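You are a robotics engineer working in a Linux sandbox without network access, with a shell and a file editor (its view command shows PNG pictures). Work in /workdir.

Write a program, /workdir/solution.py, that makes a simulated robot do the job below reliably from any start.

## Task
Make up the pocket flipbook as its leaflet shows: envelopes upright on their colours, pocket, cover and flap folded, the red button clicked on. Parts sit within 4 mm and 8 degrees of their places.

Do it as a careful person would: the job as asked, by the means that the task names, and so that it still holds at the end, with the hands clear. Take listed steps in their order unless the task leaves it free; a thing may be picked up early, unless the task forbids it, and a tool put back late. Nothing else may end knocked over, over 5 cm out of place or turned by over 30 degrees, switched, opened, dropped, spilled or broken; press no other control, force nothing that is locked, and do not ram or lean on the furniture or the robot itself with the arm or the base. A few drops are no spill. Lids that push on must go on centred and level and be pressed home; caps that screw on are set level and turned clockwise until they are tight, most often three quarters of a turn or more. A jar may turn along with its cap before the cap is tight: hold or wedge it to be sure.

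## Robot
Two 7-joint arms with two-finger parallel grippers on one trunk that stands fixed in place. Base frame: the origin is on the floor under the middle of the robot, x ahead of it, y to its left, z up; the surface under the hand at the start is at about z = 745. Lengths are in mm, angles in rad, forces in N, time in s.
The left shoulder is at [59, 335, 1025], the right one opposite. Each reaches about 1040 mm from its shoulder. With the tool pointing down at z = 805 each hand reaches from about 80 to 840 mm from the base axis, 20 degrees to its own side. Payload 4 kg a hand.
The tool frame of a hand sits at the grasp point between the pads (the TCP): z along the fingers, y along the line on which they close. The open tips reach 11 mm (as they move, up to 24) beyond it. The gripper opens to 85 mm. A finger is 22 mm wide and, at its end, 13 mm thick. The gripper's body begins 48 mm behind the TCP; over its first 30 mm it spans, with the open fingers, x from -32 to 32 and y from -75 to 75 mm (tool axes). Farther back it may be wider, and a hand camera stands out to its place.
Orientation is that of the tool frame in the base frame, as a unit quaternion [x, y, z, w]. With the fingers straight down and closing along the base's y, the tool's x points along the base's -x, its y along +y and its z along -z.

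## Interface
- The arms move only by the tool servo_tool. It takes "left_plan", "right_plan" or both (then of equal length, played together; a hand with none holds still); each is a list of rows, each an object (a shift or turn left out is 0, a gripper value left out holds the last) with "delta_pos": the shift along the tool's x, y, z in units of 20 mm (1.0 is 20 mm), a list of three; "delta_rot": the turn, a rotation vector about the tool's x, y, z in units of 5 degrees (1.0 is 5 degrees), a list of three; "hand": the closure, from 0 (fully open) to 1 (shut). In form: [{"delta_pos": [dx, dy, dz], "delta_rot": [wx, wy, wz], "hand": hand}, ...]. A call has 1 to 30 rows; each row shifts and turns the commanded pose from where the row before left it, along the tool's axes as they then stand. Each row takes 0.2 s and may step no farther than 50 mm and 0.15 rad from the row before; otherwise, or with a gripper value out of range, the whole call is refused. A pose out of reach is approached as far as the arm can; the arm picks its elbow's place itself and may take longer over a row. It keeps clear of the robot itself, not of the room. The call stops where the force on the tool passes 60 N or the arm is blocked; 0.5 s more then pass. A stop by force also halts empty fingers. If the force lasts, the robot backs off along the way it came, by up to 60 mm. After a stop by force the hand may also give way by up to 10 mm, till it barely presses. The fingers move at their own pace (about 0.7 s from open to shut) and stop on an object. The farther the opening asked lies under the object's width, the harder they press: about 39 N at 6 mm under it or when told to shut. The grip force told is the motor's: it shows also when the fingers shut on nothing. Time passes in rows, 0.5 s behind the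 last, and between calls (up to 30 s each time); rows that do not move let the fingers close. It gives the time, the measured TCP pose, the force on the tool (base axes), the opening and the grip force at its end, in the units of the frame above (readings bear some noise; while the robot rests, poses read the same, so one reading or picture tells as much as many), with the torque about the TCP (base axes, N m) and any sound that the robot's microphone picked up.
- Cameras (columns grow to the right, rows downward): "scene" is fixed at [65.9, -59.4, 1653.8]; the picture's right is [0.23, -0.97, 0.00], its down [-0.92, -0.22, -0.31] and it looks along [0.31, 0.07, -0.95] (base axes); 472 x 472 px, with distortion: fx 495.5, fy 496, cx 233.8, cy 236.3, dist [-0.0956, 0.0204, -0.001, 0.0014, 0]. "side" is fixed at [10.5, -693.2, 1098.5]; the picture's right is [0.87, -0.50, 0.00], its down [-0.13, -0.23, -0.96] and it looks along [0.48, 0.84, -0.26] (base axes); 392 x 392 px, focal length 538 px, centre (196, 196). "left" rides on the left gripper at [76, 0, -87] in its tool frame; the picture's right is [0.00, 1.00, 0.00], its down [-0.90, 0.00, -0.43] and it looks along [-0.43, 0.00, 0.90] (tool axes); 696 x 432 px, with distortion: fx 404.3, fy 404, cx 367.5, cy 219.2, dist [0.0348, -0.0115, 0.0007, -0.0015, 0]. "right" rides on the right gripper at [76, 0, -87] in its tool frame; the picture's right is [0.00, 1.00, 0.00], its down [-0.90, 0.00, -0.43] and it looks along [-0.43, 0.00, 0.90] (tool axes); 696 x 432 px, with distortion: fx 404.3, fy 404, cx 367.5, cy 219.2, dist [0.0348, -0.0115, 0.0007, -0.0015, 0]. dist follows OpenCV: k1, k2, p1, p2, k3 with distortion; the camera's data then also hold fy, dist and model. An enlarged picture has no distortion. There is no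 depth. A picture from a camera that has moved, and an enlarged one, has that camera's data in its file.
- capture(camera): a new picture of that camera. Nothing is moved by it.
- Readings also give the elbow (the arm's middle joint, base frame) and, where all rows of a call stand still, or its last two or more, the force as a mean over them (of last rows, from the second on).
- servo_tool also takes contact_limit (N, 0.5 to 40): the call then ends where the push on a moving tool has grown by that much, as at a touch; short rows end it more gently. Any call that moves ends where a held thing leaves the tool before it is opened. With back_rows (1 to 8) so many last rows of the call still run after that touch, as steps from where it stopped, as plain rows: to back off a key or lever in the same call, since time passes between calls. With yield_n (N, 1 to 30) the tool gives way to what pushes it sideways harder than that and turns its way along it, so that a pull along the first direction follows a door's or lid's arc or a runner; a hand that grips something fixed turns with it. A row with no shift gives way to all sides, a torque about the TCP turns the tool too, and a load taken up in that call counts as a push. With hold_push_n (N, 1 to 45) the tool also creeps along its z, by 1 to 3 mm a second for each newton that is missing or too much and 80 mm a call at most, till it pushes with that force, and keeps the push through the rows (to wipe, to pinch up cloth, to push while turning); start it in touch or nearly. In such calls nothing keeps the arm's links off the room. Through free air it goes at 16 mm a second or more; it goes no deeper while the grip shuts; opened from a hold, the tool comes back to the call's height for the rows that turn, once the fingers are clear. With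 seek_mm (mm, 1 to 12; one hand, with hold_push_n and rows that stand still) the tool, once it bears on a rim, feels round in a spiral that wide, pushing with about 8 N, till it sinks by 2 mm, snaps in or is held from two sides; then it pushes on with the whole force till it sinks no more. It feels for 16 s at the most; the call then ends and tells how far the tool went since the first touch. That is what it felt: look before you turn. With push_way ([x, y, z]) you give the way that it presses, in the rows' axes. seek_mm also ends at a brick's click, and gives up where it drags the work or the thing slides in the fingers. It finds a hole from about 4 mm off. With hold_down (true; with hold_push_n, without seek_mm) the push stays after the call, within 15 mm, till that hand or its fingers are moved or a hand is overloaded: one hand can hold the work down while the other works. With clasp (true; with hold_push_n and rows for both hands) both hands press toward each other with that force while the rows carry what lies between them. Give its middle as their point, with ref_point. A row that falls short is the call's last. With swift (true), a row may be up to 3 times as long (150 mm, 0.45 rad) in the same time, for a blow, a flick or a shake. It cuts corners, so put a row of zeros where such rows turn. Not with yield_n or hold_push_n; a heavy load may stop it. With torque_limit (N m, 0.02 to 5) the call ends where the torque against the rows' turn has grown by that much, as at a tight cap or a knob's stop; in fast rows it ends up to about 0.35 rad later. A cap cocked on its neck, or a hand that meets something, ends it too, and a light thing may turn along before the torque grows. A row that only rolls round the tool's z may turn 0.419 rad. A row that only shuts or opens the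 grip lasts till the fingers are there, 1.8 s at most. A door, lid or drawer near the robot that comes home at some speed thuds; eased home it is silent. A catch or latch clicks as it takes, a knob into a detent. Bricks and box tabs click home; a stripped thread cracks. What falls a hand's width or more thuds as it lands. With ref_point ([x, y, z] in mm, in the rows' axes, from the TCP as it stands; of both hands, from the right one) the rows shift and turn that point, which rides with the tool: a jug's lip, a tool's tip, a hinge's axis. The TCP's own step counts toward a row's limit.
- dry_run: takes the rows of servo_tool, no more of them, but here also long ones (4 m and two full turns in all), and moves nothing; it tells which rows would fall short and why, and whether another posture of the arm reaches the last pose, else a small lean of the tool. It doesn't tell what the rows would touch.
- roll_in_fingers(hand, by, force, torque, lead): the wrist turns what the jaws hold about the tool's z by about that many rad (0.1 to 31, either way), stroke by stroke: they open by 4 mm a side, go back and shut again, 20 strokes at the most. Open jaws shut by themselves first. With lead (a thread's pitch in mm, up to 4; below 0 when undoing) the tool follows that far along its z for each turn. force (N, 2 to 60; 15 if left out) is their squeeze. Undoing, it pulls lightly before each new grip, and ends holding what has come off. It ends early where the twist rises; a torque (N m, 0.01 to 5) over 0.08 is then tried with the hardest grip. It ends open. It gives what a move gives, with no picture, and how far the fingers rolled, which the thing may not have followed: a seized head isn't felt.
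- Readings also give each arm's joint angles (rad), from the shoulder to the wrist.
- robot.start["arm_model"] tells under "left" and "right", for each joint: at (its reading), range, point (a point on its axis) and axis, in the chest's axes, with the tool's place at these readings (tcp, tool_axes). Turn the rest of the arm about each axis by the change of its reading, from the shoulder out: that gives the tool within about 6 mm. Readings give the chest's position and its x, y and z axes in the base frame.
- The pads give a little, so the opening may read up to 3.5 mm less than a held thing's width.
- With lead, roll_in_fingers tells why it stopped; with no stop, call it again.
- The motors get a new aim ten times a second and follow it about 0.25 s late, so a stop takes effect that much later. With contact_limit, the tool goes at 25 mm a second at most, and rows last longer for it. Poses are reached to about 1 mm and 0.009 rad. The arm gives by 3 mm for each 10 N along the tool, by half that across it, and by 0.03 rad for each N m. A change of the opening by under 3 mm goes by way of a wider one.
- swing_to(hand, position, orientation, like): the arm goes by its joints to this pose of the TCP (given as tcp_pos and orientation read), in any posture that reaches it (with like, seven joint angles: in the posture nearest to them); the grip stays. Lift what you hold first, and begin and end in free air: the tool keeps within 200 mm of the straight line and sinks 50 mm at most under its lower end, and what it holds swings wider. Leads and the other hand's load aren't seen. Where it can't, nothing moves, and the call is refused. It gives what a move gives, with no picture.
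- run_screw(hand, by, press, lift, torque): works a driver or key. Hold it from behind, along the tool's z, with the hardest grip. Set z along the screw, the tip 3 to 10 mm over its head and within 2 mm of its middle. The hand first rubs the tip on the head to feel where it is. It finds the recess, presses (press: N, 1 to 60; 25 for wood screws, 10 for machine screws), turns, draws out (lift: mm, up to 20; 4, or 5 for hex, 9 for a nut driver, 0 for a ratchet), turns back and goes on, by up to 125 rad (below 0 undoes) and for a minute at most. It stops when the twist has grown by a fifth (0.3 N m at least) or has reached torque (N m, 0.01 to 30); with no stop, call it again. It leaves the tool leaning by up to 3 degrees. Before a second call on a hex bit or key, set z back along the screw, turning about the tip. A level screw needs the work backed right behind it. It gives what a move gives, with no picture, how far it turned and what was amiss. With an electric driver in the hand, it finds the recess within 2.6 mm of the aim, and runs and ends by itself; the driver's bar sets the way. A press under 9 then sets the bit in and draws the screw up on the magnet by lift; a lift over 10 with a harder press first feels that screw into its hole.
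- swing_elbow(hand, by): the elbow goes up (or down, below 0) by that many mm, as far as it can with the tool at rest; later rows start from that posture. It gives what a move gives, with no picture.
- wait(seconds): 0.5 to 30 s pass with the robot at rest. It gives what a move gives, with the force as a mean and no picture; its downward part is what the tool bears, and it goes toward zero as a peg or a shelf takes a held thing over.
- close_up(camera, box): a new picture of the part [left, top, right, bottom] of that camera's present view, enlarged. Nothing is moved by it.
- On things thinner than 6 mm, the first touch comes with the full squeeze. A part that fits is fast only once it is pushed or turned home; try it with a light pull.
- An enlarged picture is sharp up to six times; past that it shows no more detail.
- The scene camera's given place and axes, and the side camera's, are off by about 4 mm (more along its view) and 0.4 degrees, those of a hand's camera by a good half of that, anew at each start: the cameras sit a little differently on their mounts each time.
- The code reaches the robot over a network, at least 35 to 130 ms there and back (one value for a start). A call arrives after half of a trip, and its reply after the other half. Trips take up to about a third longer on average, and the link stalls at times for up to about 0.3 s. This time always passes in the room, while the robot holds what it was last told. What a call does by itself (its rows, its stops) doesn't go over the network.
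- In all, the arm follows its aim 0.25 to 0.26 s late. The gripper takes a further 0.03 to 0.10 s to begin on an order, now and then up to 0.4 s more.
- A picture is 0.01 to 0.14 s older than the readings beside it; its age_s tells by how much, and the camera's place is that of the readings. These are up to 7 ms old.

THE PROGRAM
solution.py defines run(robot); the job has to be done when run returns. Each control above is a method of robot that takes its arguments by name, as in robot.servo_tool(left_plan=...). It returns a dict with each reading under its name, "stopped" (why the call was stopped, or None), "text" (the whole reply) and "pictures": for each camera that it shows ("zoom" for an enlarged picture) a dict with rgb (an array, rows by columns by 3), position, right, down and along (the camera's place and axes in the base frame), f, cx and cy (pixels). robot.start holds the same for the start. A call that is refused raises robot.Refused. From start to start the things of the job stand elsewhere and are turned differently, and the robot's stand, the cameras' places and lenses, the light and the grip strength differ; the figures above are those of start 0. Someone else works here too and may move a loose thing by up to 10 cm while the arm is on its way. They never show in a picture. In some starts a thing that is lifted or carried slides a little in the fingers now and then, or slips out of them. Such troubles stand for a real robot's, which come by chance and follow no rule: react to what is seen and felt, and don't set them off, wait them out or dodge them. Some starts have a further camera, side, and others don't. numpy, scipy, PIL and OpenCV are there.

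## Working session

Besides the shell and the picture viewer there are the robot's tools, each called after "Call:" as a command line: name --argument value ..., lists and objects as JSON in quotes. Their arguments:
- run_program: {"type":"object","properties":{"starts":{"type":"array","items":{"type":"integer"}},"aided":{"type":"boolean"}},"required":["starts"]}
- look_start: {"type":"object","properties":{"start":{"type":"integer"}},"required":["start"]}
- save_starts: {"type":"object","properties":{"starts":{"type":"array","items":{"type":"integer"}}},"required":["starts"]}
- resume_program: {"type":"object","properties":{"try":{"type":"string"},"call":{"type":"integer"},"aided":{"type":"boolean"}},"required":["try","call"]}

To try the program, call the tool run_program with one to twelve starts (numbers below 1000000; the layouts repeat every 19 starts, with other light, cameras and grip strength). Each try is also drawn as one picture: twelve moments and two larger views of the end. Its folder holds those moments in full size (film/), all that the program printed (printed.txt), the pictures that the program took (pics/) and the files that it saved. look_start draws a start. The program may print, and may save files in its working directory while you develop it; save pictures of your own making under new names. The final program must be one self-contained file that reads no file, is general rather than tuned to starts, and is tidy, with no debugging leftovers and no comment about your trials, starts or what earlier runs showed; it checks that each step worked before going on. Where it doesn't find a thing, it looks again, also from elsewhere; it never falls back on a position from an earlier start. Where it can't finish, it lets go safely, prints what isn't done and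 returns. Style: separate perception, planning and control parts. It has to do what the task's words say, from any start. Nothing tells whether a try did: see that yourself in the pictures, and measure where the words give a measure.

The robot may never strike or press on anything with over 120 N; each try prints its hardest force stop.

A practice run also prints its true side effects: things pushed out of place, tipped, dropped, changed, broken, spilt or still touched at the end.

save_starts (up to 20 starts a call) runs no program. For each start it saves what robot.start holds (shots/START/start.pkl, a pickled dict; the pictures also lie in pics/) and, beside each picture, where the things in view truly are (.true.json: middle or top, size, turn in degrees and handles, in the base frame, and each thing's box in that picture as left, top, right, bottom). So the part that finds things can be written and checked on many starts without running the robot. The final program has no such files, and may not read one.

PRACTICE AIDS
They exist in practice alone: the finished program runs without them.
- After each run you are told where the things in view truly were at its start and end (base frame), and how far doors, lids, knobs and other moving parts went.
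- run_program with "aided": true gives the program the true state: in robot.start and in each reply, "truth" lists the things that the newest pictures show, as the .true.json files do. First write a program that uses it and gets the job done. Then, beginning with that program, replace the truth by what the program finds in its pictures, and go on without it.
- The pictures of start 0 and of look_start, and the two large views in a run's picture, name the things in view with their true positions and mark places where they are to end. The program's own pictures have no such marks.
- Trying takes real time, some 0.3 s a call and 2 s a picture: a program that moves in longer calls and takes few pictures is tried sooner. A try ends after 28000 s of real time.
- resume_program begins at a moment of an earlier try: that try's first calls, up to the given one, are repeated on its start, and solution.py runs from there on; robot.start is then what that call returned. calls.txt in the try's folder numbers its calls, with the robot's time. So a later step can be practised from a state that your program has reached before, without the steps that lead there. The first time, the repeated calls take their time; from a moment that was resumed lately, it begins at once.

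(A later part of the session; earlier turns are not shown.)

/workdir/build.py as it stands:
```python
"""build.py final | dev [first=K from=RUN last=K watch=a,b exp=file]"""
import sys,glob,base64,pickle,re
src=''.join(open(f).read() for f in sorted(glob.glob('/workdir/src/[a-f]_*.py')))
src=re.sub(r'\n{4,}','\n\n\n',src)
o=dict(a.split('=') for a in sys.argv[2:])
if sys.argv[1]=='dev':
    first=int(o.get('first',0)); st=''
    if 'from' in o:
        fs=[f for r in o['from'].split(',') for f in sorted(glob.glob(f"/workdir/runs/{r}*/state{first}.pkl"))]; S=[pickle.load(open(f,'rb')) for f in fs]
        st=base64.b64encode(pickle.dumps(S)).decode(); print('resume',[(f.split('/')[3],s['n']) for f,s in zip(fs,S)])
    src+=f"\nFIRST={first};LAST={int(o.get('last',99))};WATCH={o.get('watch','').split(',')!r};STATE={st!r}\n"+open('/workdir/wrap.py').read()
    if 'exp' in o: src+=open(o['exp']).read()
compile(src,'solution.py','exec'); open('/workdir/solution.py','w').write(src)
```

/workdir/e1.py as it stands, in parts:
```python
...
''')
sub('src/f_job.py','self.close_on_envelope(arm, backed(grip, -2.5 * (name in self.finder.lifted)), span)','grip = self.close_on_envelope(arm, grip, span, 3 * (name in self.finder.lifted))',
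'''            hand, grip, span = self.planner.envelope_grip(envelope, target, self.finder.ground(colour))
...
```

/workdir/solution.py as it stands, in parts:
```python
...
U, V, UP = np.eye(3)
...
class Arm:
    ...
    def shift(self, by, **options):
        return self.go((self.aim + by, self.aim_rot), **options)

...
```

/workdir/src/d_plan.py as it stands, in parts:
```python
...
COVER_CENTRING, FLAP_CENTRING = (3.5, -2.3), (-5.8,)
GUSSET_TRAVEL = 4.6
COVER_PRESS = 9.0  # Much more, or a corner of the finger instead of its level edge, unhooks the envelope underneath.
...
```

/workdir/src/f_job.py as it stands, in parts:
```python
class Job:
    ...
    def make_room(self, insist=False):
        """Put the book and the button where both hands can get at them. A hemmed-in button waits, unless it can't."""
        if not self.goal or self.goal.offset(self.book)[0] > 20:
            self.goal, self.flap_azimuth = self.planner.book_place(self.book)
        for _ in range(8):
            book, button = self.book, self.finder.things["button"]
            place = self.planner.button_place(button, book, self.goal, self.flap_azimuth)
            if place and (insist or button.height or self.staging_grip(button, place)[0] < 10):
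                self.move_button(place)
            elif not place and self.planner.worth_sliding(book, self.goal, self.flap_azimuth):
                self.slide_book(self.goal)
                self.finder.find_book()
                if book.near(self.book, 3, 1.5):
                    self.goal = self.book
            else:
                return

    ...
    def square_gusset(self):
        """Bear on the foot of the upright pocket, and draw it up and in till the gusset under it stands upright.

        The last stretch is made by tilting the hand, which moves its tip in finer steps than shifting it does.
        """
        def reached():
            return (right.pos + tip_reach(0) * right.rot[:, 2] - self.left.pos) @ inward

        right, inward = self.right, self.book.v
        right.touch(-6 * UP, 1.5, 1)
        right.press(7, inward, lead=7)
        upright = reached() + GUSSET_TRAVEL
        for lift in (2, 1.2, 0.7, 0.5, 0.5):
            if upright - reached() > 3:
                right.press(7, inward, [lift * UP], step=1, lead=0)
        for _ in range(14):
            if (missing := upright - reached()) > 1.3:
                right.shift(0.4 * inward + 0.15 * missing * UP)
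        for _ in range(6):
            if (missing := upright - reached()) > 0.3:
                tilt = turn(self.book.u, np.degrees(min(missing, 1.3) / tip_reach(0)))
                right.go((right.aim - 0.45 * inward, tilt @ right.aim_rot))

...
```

Call:
run_program --starts '[236,237,238,239,240,241,242,243,244,245,246,247]'

```text
start 236: the program ran to its end; ended at 831 s after 382 calls; force stops 0; side effects: none; picture: runs/116_start236/film.png
truly, at the start (base frame, mm): scored flipbook middle [342.0, -61.0, 755.0], turned -105.0 degrees; hook-backed envelope middle [364.0, 118.0, 759.0], turned -103.0 degrees; hook-backed envelope middle [304.0, -246.0, 759.0], turned -89.0 degrees; hook-backed envelope middle [390.0, -245.0, 759.0], turned -89.0 degrees; hook-backed envelope middle [280.0, 137.0, 759.0], turned -103.0 degrees; closure button middle [303.0, -178.0, 751.0], turned -86.0 degrees; pocket flipbook leaflet middle [636.0, -38.0, 878.0], turned -86.0 degrees; scored flipbook cover middle [366.0, 29.0, 751.0], turned to 6.9 degrees (shut 90.0, open 0.0); tall fir half middle [531.0, 260.0, 797.0], turned -90.0 degrees; snowy roof middle [372.0, 248.0, 775.0], turned -90.0 degrees; window wall middle [469.0, 280.0, 780.0], turned -90.0 degrees; envelope rest middle [347.0, -246.0, 751.0], turned 1.0 degrees; envelope rest middle [322.0, 128.0, 751.0], turned -13.0 degrees; scored flipbook spine middle [354.0, -15.0, 746.0], turned to -0.0 degrees (shut 90.0, open 0.0); scored flipbook closure flap middle [325.0, -129.0, 752.0], turned to 22.0 degrees (shut 90.0, open 0.0); gable wall middle [531.0, 344.0, 806.0], turned -90.0 degrees
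truly, at the end (base frame, mm): scored flipbook middle [380.0, -54.0, 755.0], turned -97.0 degrees; hook-backed envelope middle [413.0, -56.0, 753.0], turned 83.0 degrees; hook-backed envelope middle [350.0, -47.0, 753.0], turned 82.0 degrees; hook-backed envelope middle [411.0, -58.0, 748.0], turned -97.0 degrees; hook-backed envelope middle [349.0, -48.0, 748.0], turned -98.0 degrees; closure button middle [377.0, -73.0, 764.0], turned -47.0 degrees; door wall middle [469.0, 448.0, 796.0], turned -90.0 degrees; village base middle [300.0, 480.0, 754.0], turned -90.0 degrees; short fir half middle [469.0, 364.0, 785.0], turned -90.0 degrees; window wall middle [469.0, 532.0, 790.0], turned -90.0 degrees; window wall middle [531.0, 428.0, 790.0], turned -90.0 degrees; gable wall middle [531.0, 344.0, 806.0], turned -90.0 degrees; snowy roof middle [372.0, 248.0, 775.0], turned -90.0 degrees; window wall middle [469.0, 280.0, 780.0], turned -90.0 degrees; gable wall middle [531.0, 512.0, 796.0], turned -90.0 degrees; card holder middle [500.0, 480.0, 752.0], turned -90.0 degrees
truly, parts that move: scored flipbook cover turns from 90 (shut) to 0 (open) degrees: 6.9 at the start, 2.8 to 98.5 on the way, 96 at the end; scored flipbook spine turns from 90 (shut) to 0 (open) degrees: -0 at the start, -3.2 to 99.9 on the way, 83.6 at the end; scored flipbook closure flap turns from 90 (shut) to 0 (open) degrees: 22 at the start, -0.2 to 91.5 on the way, 88.5 at the end; scored flipbook gusset turns from 90 (shut) to 0 (open) degrees: -0 at the start, -0 to 97.2 on the way, 91.2 at the end; scored flipbook wing turns from 90 (shut) to 0 (open) degrees: -0 at the start, -1.9 to 101.7 on the way, 90.5 at the end; scored flipbook pocket turns from 90 (shut) to 0 (open) degrees: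 20 at the start, 1 to 100.7 on the way, 87.5 at the end
The flipbook is made up.

start 237: the program ran to its end; ended at 531 s after 271 calls; force stops 0; side effects: none; picture: runs/116_start237/film.png
truly, at the start (base frame, mm): scored flipbook middle [387.0, 105.0, 755.0], turned -99.0 degrees; hook-backed envelope middle [418.0, 290.0, 759.0], turned -99.0 degrees; hook-backed envelope middle [325.0, -104.0, 759.0], turned -74.0 degrees; hook-backed envelope middle [408.0, -80.0, 759.0], turned -74.0 degrees; hook-backed envelope middle [333.0, 304.0, 759.0], turned -99.0 degrees; closure button middle [489.0, 64.0, 751.0], turned -100.0 degrees; snowy roof middle [422.0, 398.0, 775.0], turned -90.0 degrees; window wall middle [519.0, 430.0, 780.0], turned -90.0 degrees; scored flipbook closure flap middle [376.0, 35.0, 752.0], turned to 22.0 degrees (shut 90.0, open 0.0); envelope rest middle [376.0, 297.0, 751.0], turned -9.0 degrees; envelope rest middle [366.0, -92.0, 751.0], turned 16.0 degrees; tall fir half middle [581.0, 410.0, 797.0], turned -90.0 degrees; scored flipbook wing middle [379.0, 57.0, 746.0], turned to -0.0 degrees (shut 90.0, open 0.0); battery tea light middle [320.0, 405.0, 763.0], turned -90.0 degrees; gable wall middle [581.0, 494.0, 806.0], turned -90.0 degrees; scored flipbook pocket middle [307.0, 105.0, 751.0], turned to 20.0 degrees (shut 90.0, open 0.0)
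truly, at the end (base frame, mm): scored flipbook middle [382.0, 94.0, 755.0], turned -99.0 degrees; hook-backed envelope middle [413.0, 91.0, 753.0], turned 82.0 degrees; hook-backed envelope middle [352.0, 101.0, 753.0], turned 81.0 degrees; hook-backed envelope middle [413.0, 90.0, 748.0], turned -99.0 degrees; hook-backed envelope middle [353.0, 99.0, 748.0], turned -99.0 degrees; closure button middle [379.0, 75.0, 764.0], turned -123.0 degrees; snowy roof middle [422.0, 398.0, 775.0], turned -90.0 degrees; battery tea light middle [320.0, 405.0, 763.0], turned -90.0 degrees; window wall middle [519.0, 430.0, 780.0], turned -90.0 degrees; envelope rest middle [376.0, 297.0, 751.0], turned -9.0 degrees; short fir half middle [519.0, 514.0, 785.0], turned -90.0 degrees; village base middle [350.0, 630.0, 754.0], turned -90.0 degrees; gable wall middle [581.0, 494.0, 806.0], turned -90.0 degrees; door wall middle [519.0, 598.0, 796.0], turned -90.0 degrees; tall fir half middle [581.0, 410.0, 797.0], turned -90.0 degrees; window wall middle [581.0, 578.0, 790.0], turned -90.0 degrees
truly, parts that move: scored flipbook closure flap turns from 90 (shut) to 0 (open) degrees: 22 at the start, -0.1 to 91 on the way, 88.6 at the end; scored flipbook wing turns from 90 (shut) to 0 (open) degrees: -0 at the start, -1.9 to 102.9 on the way, 90.5 at the end; scored flipbook pocket turns from 90 (shut) to 0 (open) degrees: 20 at the start, 10.4 to 100.7 on the way, 98.9 at the end; scored flipbook cover turns from 90 (shut) to 0 (open) degrees: 6.9 at the start, 2.9 to 96.5 on the way, 94.5 at the end; scored flipbook spine turns from 90 (shut) to 0 (open) degrees: -0 at the start, -3.2 to 99.9 on the way, 85.2 at the end; scored flipbook gusset turns from 90 (shut) to 0 (open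) degrees: -0 at the start, -0 to 91.7 on the way, 79.7 at the end
The flipbook is made up.

start 238: the program ran to its end; ended at 530 s after 284 calls; force stops 0; side effects: none; picture: runs/116_start238/film.png
truly, at the start (base frame, mm): scored flipbook middle [428.0, 43.0, 755.0], turned -67.0 degrees; hook-backed envelope middle [527.0, 235.0, 759.0], turned -103.0 degrees; hook-backed envelope middle [409.0, -123.0, 759.0], turned -86.0 degrees; hook-backed envelope middle [495.0, -117.0, 759.0], turned -86.0 degrees; hook-backed envelope middle [443.0, 255.0, 759.0], turned -103.0 degrees; closure button middle [338.0, -78.0, 751.0], turned -162.0 degrees; snowy roof middle [472.0, 348.0, 775.0], turned -90.0 degrees; window wall middle [569.0, 380.0, 780.0], turned -90.0 degrees; envelope rest middle [485.0, 245.0, 751.0], turned -13.0 degrees; battery tea light middle [370.0, 355.0, 763.0], turned -90.0 degrees; envelope rest middle [452.0, -120.0, 751.0], turned 4.0 degrees; tall fir half middle [631.0, 360.0, 797.0], turned -90.0 degrees; short fir half middle [569.0, 464.0, 785.0], turned -90.0 degrees; gable wall middle [631.0, 444.0, 806.0], turned -90.0 degrees; scored flipbook closure flap middle [455.0, -22.0, 752.0], turned to 22.0 degrees (shut 90.0, open 0.0); scored flipbook cover middle [393.0, 129.0, 751.0], turned to 6.9 degrees (shut 90.0, open 0.0)
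truly, at the end (base frame, mm): scored flipbook middle [426.0, 39.0, 755.0], turned -67.0 degrees; hook-backed envelope middle [456.0, 54.0, 753.0], turned 114.0 degrees; hook-backed envelope middle [397.0, 29.0, 753.0], turned 113.0 degrees; hook-backed envelope middle [456.0, 51.0, 748.0], turned -67.0 degrees; hook-backed envelope middle [398.0, 28.0, 748.0], turned -67.0 degrees; closure button middle [434.0, 22.0, 764.0], turned -170.0 degrees; battery tea light middle [370.0, 355.0, 763.0], turned -90.0 degrees; snowy roof middle [472.0, 348.0, 775.0], turned -90.0 degrees; village base middle [400.0, 580.0, 754.0], turned -90.0 degrees; short fir half middle [569.0, 464.0, 785.0], turned -90.0 degrees; window wall middle [569.0, 380.0, 780.0], turned -90.0 degrees; envelope rest middle [485.0, 245.0, 751.0], turned -13.0 degrees; gable wall middle [631.0, 444.0, 806.0], turned -90.0 degrees; tall fir half middle [631.0, 360.0, 797.0], turned -90.0 degrees; card holder middle [600.0, 580.0, 752.0], turned -90.0 degrees; envelope rest middle [452.0, -120.0, 751.0], turned 4.0 degrees
truly, parts that move: scored flipbook closure flap turns from 90 (shut) to 0 (open) degrees: 22 at the start, -0.1 to 93.9 on the way, 91.8 at the end; scored flipbook cover turns from 90 (shut) to 0 (open) degrees: 6.9 at the start, 2.9 to 98.3 on the way, 87.4 at the end; scored flipbook wing turns from 90 (shut) to 0 (open) degrees: -0 at the start, -1.9 to 103.7 on the way, 87.3 at the end; scored flipbook spine turns from 90 (shut) to 0 (open) degrees: -0 at the start, -3.2 to 99.9 on the way, 92.3 at the end; scored flipbook gusset turns from 90 (shut) to 0 (open) degrees: -0 at the start, -0 to 100.3 on the way, 94 at the end; scored flipbook pocket turns from 90 (shut) to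 0 (open) degrees: 20 at the start, 7.6 to 97.2 on the way, 84.8 at the end
The flipbook is made up.

start 239: the program ran to its end; ended at 579 s after 280 calls; force stops 0; side effects: none; picture: runs/116_start239/film.png
truly, at the start (base frame, mm): scored flipbook middle [373.0, -65.0, 755.0], turned -92.0 degrees; hook-backed envelope middle [446.0, 160.0, 759.0], turned -91.0 degrees; hook-backed envelope middle [263.0, -203.0, 759.0], turned -93.0 degrees; hook-backed envelope middle [349.0, -208.0, 759.0], turned -93.0 degrees; hook-backed envelope middle [360.0, 162.0, 759.0], turned -91.0 degrees; closure button middle [480.0, 88.0, 751.0], turned -111.0 degrees; scored flipbook closure flap middle [370.0, -135.0, 752.0], turned to 22.0 degrees (shut 90.0, open 0.0); envelope rest middle [306.0, -206.0, 751.0], turned -3.0 degrees; scored flipbook wing middle [371.0, -113.0, 746.0], turned to -0.0 degrees (shut 90.0, open 0.0); envelope rest middle [403.0, 161.0, 751.0], turned -1.0 degrees; pocket flipbook leaflet middle [658.0, 9.0, 878.0], turned -76.0 degrees; scored flipbook cover middle [375.0, 29.0, 751.0], turned to 6.9 degrees (shut 90.0, open 0.0); scored flipbook spine middle [374.0, -17.0, 746.0], turned to -0.0 degrees (shut 90.0, open 0.0); tall fir half middle [531.0, 310.0, 797.0], turned -90.0 degrees; snowy roof middle [372.0, 298.0, 775.0], turned -90.0 degrees; window wall middle [469.0, 330.0, 780.0], turned -90.0 degrees
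truly, at the end (base frame, mm): scored flipbook middle [373.0, -51.0, 755.0], turned -92.0 degrees; hook-backed envelope middle [404.0, -52.0, 753.0], turned 87.0 degrees; hook-backed envelope middle [343.0, -49.0, 753.0], turned 87.0 degrees; hook-backed envelope middle [403.0, -52.0, 748.0], turned -93.0 degrees; hook-backed envelope middle [342.0, -50.0, 748.0], turned -92.0 degrees; closure button middle [372.0, -70.0, 764.0], turned -68.0 degrees; short fir half middle [469.0, 414.0, 785.0], turned -90.0 degrees; door wall middle [469.0, 498.0, 796.0], turned -90.0 degrees; snowy roof middle [372.0, 298.0, 775.0], turned -90.0 degrees; village base middle [300.0, 530.0, 754.0], turned -90.0 degrees; window wall middle [469.0, 330.0, 780.0], turned -90.0 degrees; gable wall middle [531.0, 394.0, 806.0], turned -90.0 degrees; battery tea light middle [270.0, 305.0, 763.0], turned -90.0 degrees; window wall middle [469.0, 582.0, 790.0], turned -90.0 degrees; window wall middle [531.0, 478.0, 790.0], turned -90.0 degrees; tall fir half middle [531.0, 310.0, 797.0], turned -90.0 degrees
truly, parts that move: scored flipbook closure flap turns from 90 (shut) to 0 (open) degrees: 22 at the start, -0.2 to 91.9 on the way, 89.5 at the end; scored flipbook wing turns from 90 (shut) to 0 (open) degrees: -0 at the start, -1.7 to 103 on the way, 89.6 at the end; scored flipbook cover turns from 90 (shut) to 0 (open) degrees: 6.9 at the start, 2.8 to 90.8 on the way, 85.7 at the end; scored flipbook spine turns from 90 (shut) to 0 (open) degrees: -0 at the start, -3.2 to 99.9 on the way, 94 at the end; scored flipbook gusset turns from 90 (shut) to 0 (open) degrees: -0 at the start, -0 to 97.2 on the way, 89.2 at the end; scored flipbook pocket turns from 90 (shut) to 0 (open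) degrees: 20 at the start, 4.6 to 98.2 on the way, 89.6 at the end
The flipbook is made up.

start 240: the program ran to its end; ended at 572 s after 290 calls; force stops 0; side effects: none; picture: runs/116_start240/film.png
truly, at the start (base frame, mm): scored flipbook middle [481.0, -29.0, 755.0], turned -109.0 degrees; hook-backed envelope middle [483.0, 156.0, 759.0], turned -87.0 degrees; hook-backed envelope middle [431.0, -257.0, 759.0], turned -75.0 degrees; hook-backed envelope middle [514.0, -235.0, 759.0], turned -75.0 degrees; hook-backed envelope middle [397.0, 151.0, 759.0], turned -87.0 degrees; closure button middle [338.0, 53.0, 751.0], turned -123.0 degrees; envelope rest middle [472.0, -246.0, 751.0], turned 15.0 degrees; snowy roof middle [472.0, 248.0, 775.0], turned -90.0 degrees; envelope rest middle [440.0, 153.0, 751.0], turned 3.0 degrees; battery tea light middle [370.0, 255.0, 763.0], turned -90.0 degrees; window wall middle [569.0, 280.0, 780.0], turned -90.0 degrees; scored flipbook cover middle [511.0, 60.0, 751.0], turned to 6.9 degrees (shut 90.0, open 0.0); scored flipbook closure flap middle [459.0, -95.0, 752.0], turned to 22.0 degrees (shut 90.0, open 0.0); tall fir half middle [631.0, 260.0, 797.0], turned -90.0 degrees; scored flipbook spine middle [496.0, 16.0, 746.0], turned to -0.0 degrees (shut 90.0, open 0.0); scored flipbook pocket middle [403.0, -14.0, 751.0], turned to 20.0 degrees (shut 90.0, open 0.0)
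truly, at the end (base frame, mm): scored flipbook middle [481.0, -32.0, 755.0], turned -109.0 degrees; hook-backed envelope middle [512.0, -40.0, 753.0], turned 71.0 degrees; hook-backed envelope middle [454.0, -21.0, 753.0], turned 71.0 degrees; hook-backed envelope middle [511.0, -42.0, 748.0], turned -108.0 degrees; hook-backed envelope middle [454.0, -22.0, 748.0], turned -109.0 degrees; closure button middle [475.0, -50.0, 764.0], turned 143.0 degrees; village base middle [400.0, 480.0, 754.0], turned -90.0 degrees; battery tea light middle [370.0, 255.0, 763.0], turned -90.0 degrees; door wall middle [569.0, 448.0, 796.0], turned -90.0 degrees; snowy roof middle [472.0, 248.0, 775.0], turned -90.0 degrees; short fir half middle [569.0, 364.0, 785.0], turned -90.0 degrees; envelope rest middle [472.0, -246.0, 751.0], turned 15.0 degrees; window wall middle [569.0, 280.0, 780.0], turned -90.0 degrees; window wall middle [631.0, 428.0, 790.0], turned -90.0 degrees; gable wall middle [631.0, 344.0, 806.0], turned -90.0 degrees; card holder middle [600.0, 480.0, 752.0], turned -90.0 degrees
truly, parts that move: scored flipbook cover turns from 90 (shut) to 0 (open) degrees: 6.9 at the start, 2.8 to 96.4 on the way, 90.9 at the end; scored flipbook closure flap turns from 90 (shut) to 0 (open) degrees: 22 at the start, -0.1 to 92.4 on the way, 90.1 at the end; scored flipbook spine turns from 90 (shut) to 0 (open) degrees: -0 at the start, -3.2 to 99.9 on the way, 88.8 at the end; scored flipbook pocket turns from 90 (shut) to 0 (open) degrees: 20 at the start, 13.5 to 103.5 on the way, 102 at the end; scored flipbook gusset turns from 90 (shut) to 0 (open) degrees: -0 at the start, -0 to 86.9 on the way, 76.7 at the end; scored flipbook wing turns from 90 (shut) to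 0 (open) degrees: -0 at the start, -1.7 to 106.2 on the way, 89 at the end
The flipbook is made up.

start 241: the program ran to its end; ended at 753 s after 359 calls; force stops 0; side effects: none; picture: runs/116_start241/film.png
truly, at the start (base frame, mm): scored flipbook middle [381.0, -88.0, 755.0], turned -74.0 degrees; hook-backed envelope middle [397.0, 87.0, 759.0], turned -91.0 degrees; hook-backed envelope middle [322.0, -283.0, 759.0], turned -106.0 degrees; hook-backed envelope middle [405.0, -306.0, 759.0], turned -106.0 degrees; hook-backed envelope middle [311.0, 88.0, 759.0], turned -91.0 degrees; closure button middle [279.0, -41.0, 751.0], turned -109.0 degrees; tall fir half middle [531.0, 210.0, 797.0], turned -90.0 degrees; window wall middle [469.0, 230.0, 780.0], turned -90.0 degrees; snowy roof middle [372.0, 198.0, 775.0], turned -90.0 degrees; envelope rest middle [354.0, 87.0, 751.0], turned -1.0 degrees; envelope rest middle [364.0, -295.0, 751.0], turned -16.0 degrees; scored flipbook cover middle [355.0, 1.0, 751.0], turned to 6.9 degrees (shut 90.0, open 0.0); pocket flipbook leaflet middle [626.0, -107.0, 878.0], turned -87.0 degrees; gable wall middle [531.0, 294.0, 806.0], turned -90.0 degrees; scored flipbook spine middle [368.0, -43.0, 746.0], turned to -0.0 degrees (shut 90.0, open 0.0); short fir half middle [469.0, 314.0, 785.0], turned -90.0 degrees
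truly, at the end (base frame, mm): scored flipbook middle [414.0, -88.0, 755.0], turned -94.0 degrees; hook-backed envelope middle [445.0, -89.0, 753.0], turned 86.0 degrees; hook-backed envelope middle [385.0, -84.0, 753.0], turned 86.0 degrees; hook-backed envelope middle [445.0, -89.0, 748.0], turned -94.0 degrees; hook-backed envelope middle [383.0, -86.0, 748.0], turned -94.0 degrees; closure button middle [412.0, -107.0, 764.0], turned 173.0 degrees; village base middle [300.0, 430.0, 754.0], turned -90.0 degrees; door wall middle [469.0, 398.0, 796.0], turned -90.0 degrees; window wall middle [469.0, 482.0, 790.0], turned -90.0 degrees; short fir half middle [469.0, 314.0, 785.0], turned -90.0 degrees; envelope rest middle [364.0, -295.0, 751.0], turned -16.0 degrees; gable wall middle [531.0, 462.0, 796.0], turned -90.0 degrees; window wall middle [531.0, 378.0, 790.0], turned -90.0 degrees; card holder middle [500.0, 430.0, 752.0], turned -90.0 degrees; gable wall middle [531.0, 294.0, 806.0], turned -90.0 degrees; tall fir half middle [531.0, 546.0, 796.0], turned -90.0 degrees
truly, parts that move: scored flipbook cover turns from 90 (shut) to 0 (open) degrees: 6.9 at the start, 2.9 to 95.1 on the way, 92 at the end; scored flipbook spine turns from 90 (shut) to 0 (open) degrees: -0 at the start, -3.2 to 99.9 on the way, 87.7 at the end; scored flipbook gusset turns from 90 (shut) to 0 (open) degrees: -0 at the start, -0 to 96.8 on the way, 91.3 at the end; scored flipbook pocket turns from 90 (shut) to 0 (open) degrees: 20 at the start, 7.6 to 97.8 on the way, 87.5 at the end; scored flipbook wing turns from 90 (shut) to 0 (open) degrees: -0 at the start, -2 to 107.4 on the way, 90.6 at the end; scored flipbook closure flap turns from 90 (shut) to 0 (open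) degrees: 22 at the start, -0.1 to 91.3 on the way, 88.4 at the end
The flipbook is made up.

start 242: the program ran to its end; ended at 642 s after 298 calls; force stops 0; side effects: none; picture: runs/116_start242/film.png
truly, at the start (base frame, mm): scored flipbook middle [382.0, -55.0, 755.0], turned -86.0 degrees; hook-backed envelope middle [420.0, 162.0, 759.0], turned -96.0 degrees; hook-backed envelope middle [269.0, -161.0, 759.0], turned -114.0 degrees; hook-backed envelope middle [347.0, -196.0, 759.0], turned -114.0 degrees; hook-backed envelope middle [335.0, 170.0, 759.0], turned -96.0 degrees; closure button middle [237.0, 56.0, 751.0], turned -135.0 degrees; tall fir half middle [531.0, 310.0, 797.0], turned -90.0 degrees; window wall middle [469.0, 330.0, 780.0], turned -90.0 degrees; pocket flipbook leaflet middle [661.0, -1.0, 878.0], turned -102.0 degrees; envelope rest middle [377.0, 166.0, 751.0], turned -6.0 degrees; snowy roof middle [372.0, 298.0, 775.0], turned -90.0 degrees; gable wall middle [531.0, 394.0, 806.0], turned -90.0 degrees; scored flipbook cover middle [376.0, 38.0, 751.0], turned to 6.9 degrees (shut 90.0, open 0.0); scored flipbook closure flap middle [387.0, -125.0, 752.0], turned to 22.0 degrees (shut 90.0, open 0.0); short fir half middle [469.0, 414.0, 785.0], turned -90.0 degrees; scored flipbook wing middle [386.0, -103.0, 746.0], turned to -0.0 degrees (shut 90.0, open 0.0)
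truly, at the end (base frame, mm): scored flipbook middle [383.0, -54.0, 755.0], turned -86.0 degrees; hook-backed envelope middle [413.0, -50.0, 753.0], turned 94.0 degrees; hook-backed envelope middle [353.0, -54.0, 753.0], turned 93.0 degrees; hook-backed envelope middle [416.0, -51.0, 748.0], turned -86.0 degrees; hook-backed envelope middle [352.0, -57.0, 748.0], turned -86.0 degrees; closure button middle [384.0, -73.0, 764.0], turned 139.0 degrees; short fir half middle [469.0, 414.0, 785.0], turned -90.0 degrees; door wall middle [469.0, 498.0, 796.0], turned -90.0 degrees; snowy roof middle [372.0, 298.0, 775.0], turned -90.0 degrees; village base middle [300.0, 530.0, 754.0], turned -90.0 degrees; window wall middle [469.0, 330.0, 780.0], turned -90.0 degrees; battery tea light middle [270.0, 305.0, 763.0], turned -90.0 degrees; gable wall middle [531.0, 394.0, 806.0], turned -90.0 degrees; window wall middle [531.0, 478.0, 790.0], turned -90.0 degrees; tall fir half middle [531.0, 310.0, 797.0], turned -90.0 degrees; card holder middle [500.0, 530.0, 752.0], turned -90.0 degrees
truly, parts that move: scored flipbook cover turns from 90 (shut) to 0 (open) degrees: 6.9 at the start, 2.8 to 96.6 on the way, 90.6 at the end; scored flipbook closure flap turns from 90 (shut) to 0 (open) degrees: 22 at the start, -0.3 to 97.5 on the way, 95.7 at the end; scored flipbook wing turns from 90 (shut) to 0 (open) degrees: -0 at the start, -2.1 to 107.7 on the way, 83.3 at the end; scored flipbook spine turns from 90 (shut) to 0 (open) degrees: -0 at the start, -3.2 to 100 on the way, 89.1 at the end; scored flipbook gusset turns from 90 (shut) to 0 (open) degrees: -0 at the start, -0 to 95.1 on the way, 88.7 at the end; scored flipbook pocket turns from 90 (shut) to 0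 (open) degrees: 20 at the start, 8.5 to 99.4 on the way, 90.1 at the end
The flipbook is made up.

start 243: the program ran to its end; ended at 681 s after 321 calls; force stops 0; side effects: none; picture: runs/116_start243/film.png
truly, at the start (base frame, mm): scored flipbook middle [430.0, -76.0, 755.0], turned -97.0 degrees; hook-backed envelope middle [520.0, 108.0, 759.0], turned -87.0 degrees; hook-backed envelope middle [309.0, -249.0, 759.0], turned -97.0 degrees; hook-backed envelope middle [394.0, -259.0, 759.0], turned -97.0 degrees; hook-backed envelope middle [434.0, 103.0, 759.0], turned -87.0 degrees; closure button middle [529.0, -309.0, 751.0], turned 77.0 degrees; pocket flipbook leaflet middle [670.0, -72.0, 878.0], turned -91.0 degrees; tall fir half middle [581.0, 210.0, 797.0], turned -90.0 degrees; envelope rest middle [477.0, 105.0, 751.0], turned 3.0 degrees; window wall middle [519.0, 230.0, 780.0], turned -90.0 degrees; scored flipbook cover middle [442.0, 16.0, 751.0], turned to 6.9 degrees (shut 90.0, open 0.0); envelope rest middle [352.0, -254.0, 751.0], turned -7.0 degrees; snowy roof middle [422.0, 198.0, 775.0], turned -90.0 degrees; scored flipbook closure flap middle [421.0, -146.0, 752.0], turned to 22.0 degrees (shut 90.0, open 0.0); scored flipbook spine middle [436.0, -29.0, 746.0], turned to -0.0 degrees (shut 90.0, open 0.0); gable wall middle [581.0, 294.0, 806.0], turned -90.0 degrees
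truly, at the end (base frame, mm): scored flipbook middle [426.0, -90.0, 755.0], turned -97.0 degrees; hook-backed envelope middle [457.0, -92.0, 753.0], turned 84.0 degrees; hook-backed envelope middle [397.0, -87.0, 753.0], turned 83.0 degrees; hook-backed envelope middle [456.0, -93.0, 748.0], turned -97.0 degrees; hook-backed envelope middle [396.0, -86.0, 748.0], turned -97.0 degrees; closure button middle [423.0, -108.0, 764.0], turned 130.0 degrees; village base middle [350.0, 430.0, 754.0], turned -90.0 degrees; door wall middle [519.0, 398.0, 796.0], turned -90.0 degrees; window wall middle [519.0, 482.0, 790.0], turned -90.0 degrees; envelope rest middle [352.0, -254.0, 751.0], turned -7.0 degrees; short fir half middle [519.0, 314.0, 785.0], turned -90.0 degrees; gable wall middle [581.0, 462.0, 796.0], turned -90.0 degrees; window wall middle [581.0, 378.0, 790.0], turned -90.0 degrees; card holder middle [550.0, 430.0, 752.0], turned -90.0 degrees; battery tea light middle [320.0, 205.0, 763.0], turned -90.0 degrees; snowy roof middle [422.0, 198.0, 775.0], turned -90.0 degrees
truly, parts that move: scored flipbook cover turns from 90 (shut) to 0 (open) degrees: 6.9 at the start, 2.9 to 96.1 on the way, 84.1 at the end; scored flipbook closure flap turns from 90 (shut) to 0 (open) degrees: 22 at the start, -0.1 to 98.9 on the way, 96.6 at the end; scored flipbook spine turns from 90 (shut) to 0 (open) degrees: -0 at the start, -3.2 to 99.9 on the way, 95.6 at the end; scored flipbook wing turns from 90 (shut) to 0 (open) degrees: -0 at the start, -1.8 to 102.5 on the way, 82.4 at the end; scored flipbook gusset turns from 90 (shut) to 0 (open) degrees: -0 at the start, -1.9 to 91.5 on the way, 84.6 at the end; scored flipbook pocket turns from 90 (shut) to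 0 (open) degrees: 20 at the start, 11.2 to 100.2 on the way, 94.3 at the end
The flipbook is made up.

start 244: the program ran to its end; ended at 595 s after 296 calls; force stops 0; side effects: none; picture: runs/116_start244/film.png
truly, at the start (base frame, mm): scored flipbook middle [429.0, -41.0, 755.0], turned -100.0 degrees; hook-backed envelope middle [398.0, 151.0, 759.0], turned -88.0 degrees; hook-backed envelope middle [331.0, -211.0, 759.0], turned -110.0 degrees; hook-backed envelope middle [412.0, -240.0, 759.0], turned -110.0 degrees; hook-backed envelope middle [312.0, 148.0, 759.0], turned -88.0 degrees; closure button middle [368.0, -125.0, 751.0], turned 73.0 degrees; tall fir half middle [581.0, 260.0, 797.0], turned -90.0 degrees; window wall middle [519.0, 280.0, 780.0], turned -90.0 degrees; snowy roof middle [422.0, 248.0, 775.0], turned -90.0 degrees; gable wall middle [581.0, 344.0, 806.0], turned -90.0 degrees; short fir half middle [519.0, 364.0, 785.0], turned -90.0 degrees; scored flipbook cover middle [444.0, 51.0, 751.0], turned to 6.9 degrees (shut 90.0, open 0.0); envelope rest middle [355.0, 150.0, 751.0], turned 2.0 degrees; envelope rest middle [372.0, -226.0, 751.0], turned -20.0 degrees; pocket flipbook leaflet middle [629.0, -63.0, 878.0], turned -86.0 degrees; scored flipbook spine middle [437.0, 6.0, 746.0], turned to -0.0 degrees (shut 90.0, open 0.0)
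truly, at the end (base frame, mm): scored flipbook middle [430.0, -44.0, 755.0], turned -100.0 degrees; hook-backed envelope middle [461.0, -46.0, 753.0], turned 80.0 degrees; hook-backed envelope middle [400.0, -36.0, 753.0], turned 80.0 degrees; hook-backed envelope middle [462.0, -47.0, 748.0], turned -100.0 degrees; hook-backed envelope middle [401.0, -38.0, 748.0], turned -100.0 degrees; closure button middle [427.0, -62.0, 764.0], turned 3.0 degrees; village base middle [350.0, 480.0, 754.0], turned -90.0 degrees; door wall middle [519.0, 448.0, 796.0], turned -90.0 degrees; short fir half middle [519.0, 364.0, 785.0], turned -90.0 degrees; window wall middle [519.0, 532.0, 790.0], turned -90.0 degrees; battery tea light middle [320.0, 255.0, 763.0], turned -90.0 degrees; snowy roof middle [422.0, 248.0, 775.0], turned -90.0 degrees; window wall middle [519.0, 280.0, 780.0], turned -90.0 degrees; window wall middle [581.0, 428.0, 790.0], turned -90.0 degrees; envelope rest middle [372.0, -226.0, 751.0], turned -20.0 degrees; gable wall middle [581.0, 344.0, 806.0], turned -90.0 degrees
truly, parts that move: scored flipbook cover turns from 90 (shut) to 0 (open) degrees: 6.9 at the start, 2.9 to 91.4 on the way, 87.5 at the end; scored flipbook spine turns from 90 (shut) to 0 (open) degrees: -0 at the start, -3.2 to 99.9 on the way, 92.2 at the end; scored flipbook gusset turns from 90 (shut) to 0 (open) degrees: -0 at the start, -0 to 91.8 on the way, 84.8 at the end; scored flipbook pocket turns from 90 (shut) to 0 (open) degrees: 20 at the start, 10.3 to 99.3 on the way, 93.9 at the end; scored flipbook wing turns from 90 (shut) to 0 (open) degrees: -0 at the start, -2 to 104.3 on the way, 88.4 at the end; scored flipbook closure flap turns from 90 (shut) to 0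 (open) degrees: 22 at the start, -0.2 to 93.3 on the way, 90.7 at the end
The flipbook is made up.

start 245: the program ran to its end; ended at 553 s after 289 calls; force stops 0; side effects: none; picture: runs/116_start245/film.png
truly, at the start (base frame, mm): scored flipbook middle [437.0, -16.0, 755.0], turned -104.0 degrees; hook-backed envelope middle [440.0, 177.0, 759.0], turned -70.0 degrees; hook-backed envelope middle [452.0, -202.0, 759.0], turned -75.0 degrees; hook-backed envelope middle [535.0, -180.0, 759.0], turned -75.0 degrees; hook-backed envelope middle [360.0, 147.0, 759.0], turned -70.0 degrees; closure button middle [317.0, -11.0, 751.0], turned 150.0 degrees; envelope rest middle [493.0, -191.0, 751.0], turned 15.0 degrees; scored flipbook closure flap middle [420.0, -84.0, 752.0], turned to 22.0 degrees (shut 90.0, open 0.0); scored flipbook wing middle [425.0, -63.0, 746.0], turned to -0.0 degrees (shut 90.0, open 0.0); snowy roof middle [472.0, 298.0, 775.0], turned -90.0 degrees; window wall middle [569.0, 330.0, 780.0], turned -90.0 degrees; tall fir half middle [631.0, 310.0, 797.0], turned -90.0 degrees; scored flipbook cover middle [459.0, 75.0, 751.0], turned to 6.9 degrees (shut 90.0, open 0.0); envelope rest middle [400.0, 162.0, 751.0], turned 20.0 degrees; pocket flipbook leaflet middle [710.0, 7.0, 878.0], turned -88.0 degrees; scored flipbook spine middle [448.0, 31.0, 746.0], turned to -0.0 degrees (shut 90.0, open 0.0)
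truly, at the end (base frame, mm): scored flipbook middle [436.0, -17.0, 755.0], turned -104.0 degrees; hook-backed envelope middle [468.0, -23.0, 753.0], turned 75.0 degrees; hook-backed envelope middle [406.0, -8.0, 753.0], turned 75.0 degrees; hook-backed envelope middle [466.0, -25.0, 748.0], turned -105.0 degrees; hook-backed envelope middle [407.0, -9.0, 748.0], turned -105.0 degrees; closure button middle [431.0, -36.0, 764.0], turned 109.0 degrees; village base middle [400.0, 530.0, 754.0], turned -90.0 degrees; battery tea light middle [370.0, 305.0, 763.0], turned -90.0 degrees; snowy roof middle [472.0, 298.0, 775.0], turned -90.0 degrees; window wall middle [569.0, 330.0, 780.0], turned -90.0 degrees; envelope rest middle [400.0, 162.0, 751.0], turned 20.0 degrees; card holder middle [600.0, 530.0, 752.0], turned -90.0 degrees; envelope rest middle [493.0, -191.0, 751.0], turned 15.0 degrees; tall fir half middle [631.0, 310.0, 797.0], turned -90.0 degrees
truly, parts that move: scored flipbook closure flap turns from 90 (shut) to 0 (open) degrees: 22 at the start, -0.2 to 93.8 on the way, 91.8 at the end; scored flipbook wing turns from 90 (shut) to 0 (open) degrees: -0 at the start, -2.1 to 102.8 on the way, 87.2 at the end; scored flipbook cover turns from 90 (shut) to 0 (open) degrees: 6.9 at the start, 1 to 93.1 on the way, 88.2 at the end; scored flipbook spine turns from 90 (shut) to 0 (open) degrees: -0 at the start, -3.2 to 100.3 on the way, 91.4 at the end; scored flipbook gusset turns from 90 (shut) to 0 (open) degrees: -0 at the start, -0 to 92.3 on the way, 81.5 at the end; scored flipbook pocket turns from 90 (shut) to 0 (open) degrees: 20 at the start, 9.4 to 98.4 on the way, 97.2 at the end
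The flipbook is made up.

start 246: the program ran to its end; ended at 653 s after 361 calls; force stops 0; side effects: none; picture: runs/116_start246/film.png
truly, at the start (base frame, mm): scored flipbook middle [354.0, -19.0, 755.0], turned -94.0 degrees; hook-backed envelope middle [424.0, 174.0, 759.0], turned -109.0 degrees; hook-backed envelope middle [359.0, -179.0, 759.0], turned -101.0 degrees; hook-backed envelope middle [444.0, -196.0, 759.0], turned -101.0 degrees; hook-backed envelope middle [342.0, 201.0, 759.0], turned -109.0 degrees; closure button middle [248.0, -142.0, 751.0], turned -127.0 degrees; tall fir half middle [531.0, 310.0, 797.0], turned -90.0 degrees; window wall middle [469.0, 330.0, 780.0], turned -90.0 degrees; gable wall middle [531.0, 394.0, 806.0], turned -90.0 degrees; snowy roof middle [372.0, 298.0, 775.0], turned -90.0 degrees; pocket flipbook leaflet middle [639.0, -14.0, 878.0], turned -90.0 degrees; envelope rest middle [383.0, 188.0, 751.0], turned -19.0 degrees; envelope rest middle [402.0, -188.0, 751.0], turned -11.0 degrees; short fir half middle [469.0, 414.0, 785.0], turned -90.0 degrees; scored flipbook closure flap middle [349.0, -89.0, 752.0], turned to 22.0 degrees (shut 90.0, open 0.0); window wall middle [531.0, 478.0, 790.0], turned -90.0 degrees
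truly, at the end (base frame, mm): scored flipbook middle [355.0, -21.0, 755.0], turned -94.0 degrees; hook-backed envelope middle [387.0, -20.0, 753.0], turned 86.0 degrees; hook-backed envelope middle [324.0, -15.0, 753.0], turned 85.0 degrees; hook-backed envelope middle [387.0, -22.0, 748.0], turned -94.0 degrees; hook-backed envelope middle [324.0, -18.0, 748.0], turned -95.0 degrees; closure button middle [354.0, -40.0, 764.0], turned -126.0 degrees; short fir half middle [469.0, 414.0, 785.0], turned -90.0 degrees; door wall middle [469.0, 498.0, 796.0], turned -90.0 degrees; snowy roof middle [372.0, 298.0, 775.0], turned -90.0 degrees; village base middle [300.0, 530.0, 754.0], turned -90.0 degrees; window wall middle [469.0, 330.0, 780.0], turned -90.0 degrees; battery tea light middle [270.0, 305.0, 763.0], turned -90.0 degrees; gable wall middle [531.0, 394.0, 806.0], turned -90.0 degrees; window wall middle [469.0, 582.0, 790.0], turned -90.0 degrees; window wall middle [531.0, 478.0, 790.0], turned -90.0 degrees; tall fir half middle [531.0, 310.0, 797.0], turned -90.0 degrees
truly, parts that move: scored flipbook closure flap turns from 90 (shut) to 0 (open) degrees: 22 at the start, -0.2 to 91.5 on the way, 89.6 at the end; scored flipbook spine turns from 90 (shut) to 0 (open) degrees: -0 at the start, -3.2 to 99.9 on the way, 84.9 at the end; scored flipbook cover turns from 90 (shut) to 0 (open) degrees: 6.9 at the start, 2.8 to 97.5 on the way, 94.8 at the end; scored flipbook gusset turns from 90 (shut) to 0 (open) degrees: -0 at the start, -0 to 90.9 on the way, 81 at the end; scored flipbook wing turns from 90 (shut) to 0 (open) degrees: -0 at the start, -1.8 to 105.9 on the way, 89.5 at the end; scored flipbook pocket turns from 90 (shut) to 0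 (open) degrees: 20 at the start, 12.4 to 98.9 on the way, 97.6 at the end
The flipbook is made up.

start 247: the program ran to its end; ended at 562 s after 294 calls; force stops 0; side effects: none; picture: runs/116_start247/film.png
truly, at the start (base frame, mm): scored flipbook middle [326.0, 0.0, 755.0], turned -69.0 degrees; hook-backed envelope middle [450.0, 196.0, 759.0], turned -83.0 degrees; hook-backed envelope middle [347.0, -198.0, 759.0], turned -85.0 degrees; hook-backed envelope middle [432.0, -190.0, 759.0], turned -85.0 degrees; hook-backed envelope middle [365.0, 186.0, 759.0], turned -83.0 degrees; closure button middle [485.0, 4.0, 751.0], turned -83.0 degrees; envelope rest middle [390.0, -194.0, 751.0], turned 5.0 degrees; pocket flipbook leaflet middle [636.0, 41.0, 878.0], turned -89.0 degrees; scored flipbook closure flap middle [351.0, -66.0, 752.0], turned to 22.0 degrees (shut 90.0, open 0.0); envelope rest middle [407.0, 191.0, 751.0], turned 7.0 degrees; snowy roof middle [372.0, 298.0, 775.0], turned -90.0 degrees; window wall middle [469.0, 330.0, 780.0], turned -90.0 degrees; scored flipbook wing middle [344.0, -45.0, 746.0], turned to -0.0 degrees (shut 90.0, open 0.0); tall fir half middle [531.0, 310.0, 797.0], turned -90.0 degrees; scored flipbook cover middle [292.0, 87.0, 751.0], turned to 6.9 degrees (shut 90.0, open 0.0); gable wall middle [531.0, 394.0, 806.0], turned -90.0 degrees
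truly, at the end (base frame, mm): scored flipbook middle [349.0, -18.0, 755.0], turned -77.0 degrees; hook-backed envelope middle [380.0, -8.0, 753.0], turned 103.0 degrees; hook-backed envelope middle [318.0, -22.0, 753.0], turned 103.0 degrees; hook-backed envelope middle [380.0, -9.0, 748.0], turned -77.0 degrees; hook-backed envelope middle [319.0, -25.0, 748.0], turned -77.0 degrees; closure button middle [353.0, -36.0, 764.0], turned -25.0 degrees; short fir half middle [469.0, 414.0, 785.0], turned -90.0 degrees; door wall middle [469.0, 498.0, 796.0], turned -90.0 degrees; snowy roof middle [372.0, 298.0, 775.0], turned -90.0 degrees; village base middle [300.0, 530.0, 754.0], turned -90.0 degrees; window wall middle [469.0, 330.0, 780.0], turned -90.0 degrees; battery tea light middle [270.0, 305.0, 763.0], turned -90.0 degrees; gable wall middle [531.0, 394.0, 806.0], turned -90.0 degrees; window wall middle [469.0, 582.0, 790.0], turned -90.0 degrees; window wall middle [531.0, 478.0, 790.0], turned -90.0 degrees; tall fir half middle [531.0, 310.0, 797.0], turned -90.0 degrees
truly, parts that move: scored flipbook closure flap turns from 90 (shut) to 0 (open) degrees: 22 at the start, -0.3 to 99 on the way, 96.9 at the end; scored flipbook wing turns from 90 (shut) to 0 (open) degrees: -0 at the start, -1.9 to 92.4 on the way, 82 at the end; scored flipbook cover turns from 90 (shut) to 0 (open) degrees: 6.9 at the start, 2.9 to 97 on the way, 95.2 at the end; scored flipbook spine turns from 90 (shut) to 0 (open) degrees: -0 at the start, -3.2 to 99.9 on the way, 84.5 at the end; scored flipbook gusset turns from 90 (shut) to 0 (open) degrees: -0 at the start, -0 to 96.3 on the way, 91.7 at the end; scored flipbook pocket turns from 90 (shut) to 0 (open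) degrees: 20 at the start, 7.5 to 101.7 on the way, 87.1 at the end
The flipbook is made up.
```

```bash
cd /workdir && cp old/cand_116.py old/final_116.py; ls runs/116_start240 | head; cat runs/116_start240/printed.txt
```

```text
calls.txt
film
film.png
pics
printed.txt
solution.py
The flipbook is made up.
```

View /workdir/runs/116_start240/film.png

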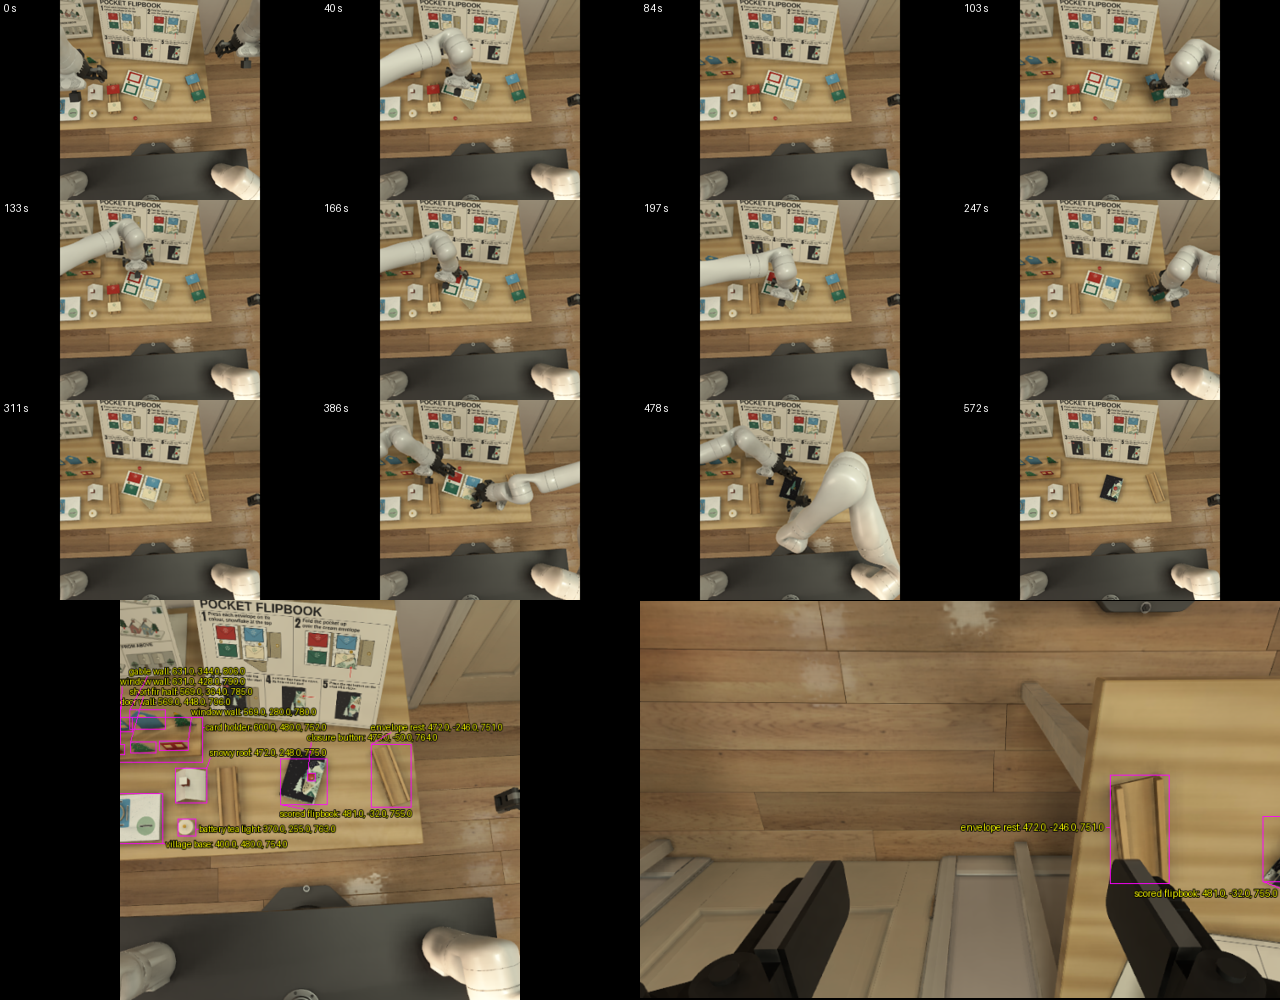

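```bash
cd /workdir && sed -i 's/^GUSSET_TRAVEL = 4.6$/GUSSET_TRAVEL = 4.9/' src/d_plan.py && python - <<'E'
p='src/f_job.py'; s=open(p).read()
old='''        for _ in range(6):
            if (missing := upright - reached()) > 0.3:'''
assert old in s
s=s.replace(old,old.replace('range(6)','range(8)'))
old='''            if (missing := upright - reached()) > 1.3:
                right.shift(0.4 * inward + 0.15 * missing * UP)'''
assert old in s
s=s.replace(old,'''            if (missing := upright - reached()) > 1.4:
                right.shift(0.4 * inward + 0.13 * missing * UP)''')
old='''            if upright - reached() > 3:'''
assert old in s
s=s.replace(old,'''            if upright - reached() > 3.3:''')
open(p,'w').write(s)
E
python build.py final && cp solution.py old/cand_117.py && cp -r src old/src_117
```

```text
(no output)
```

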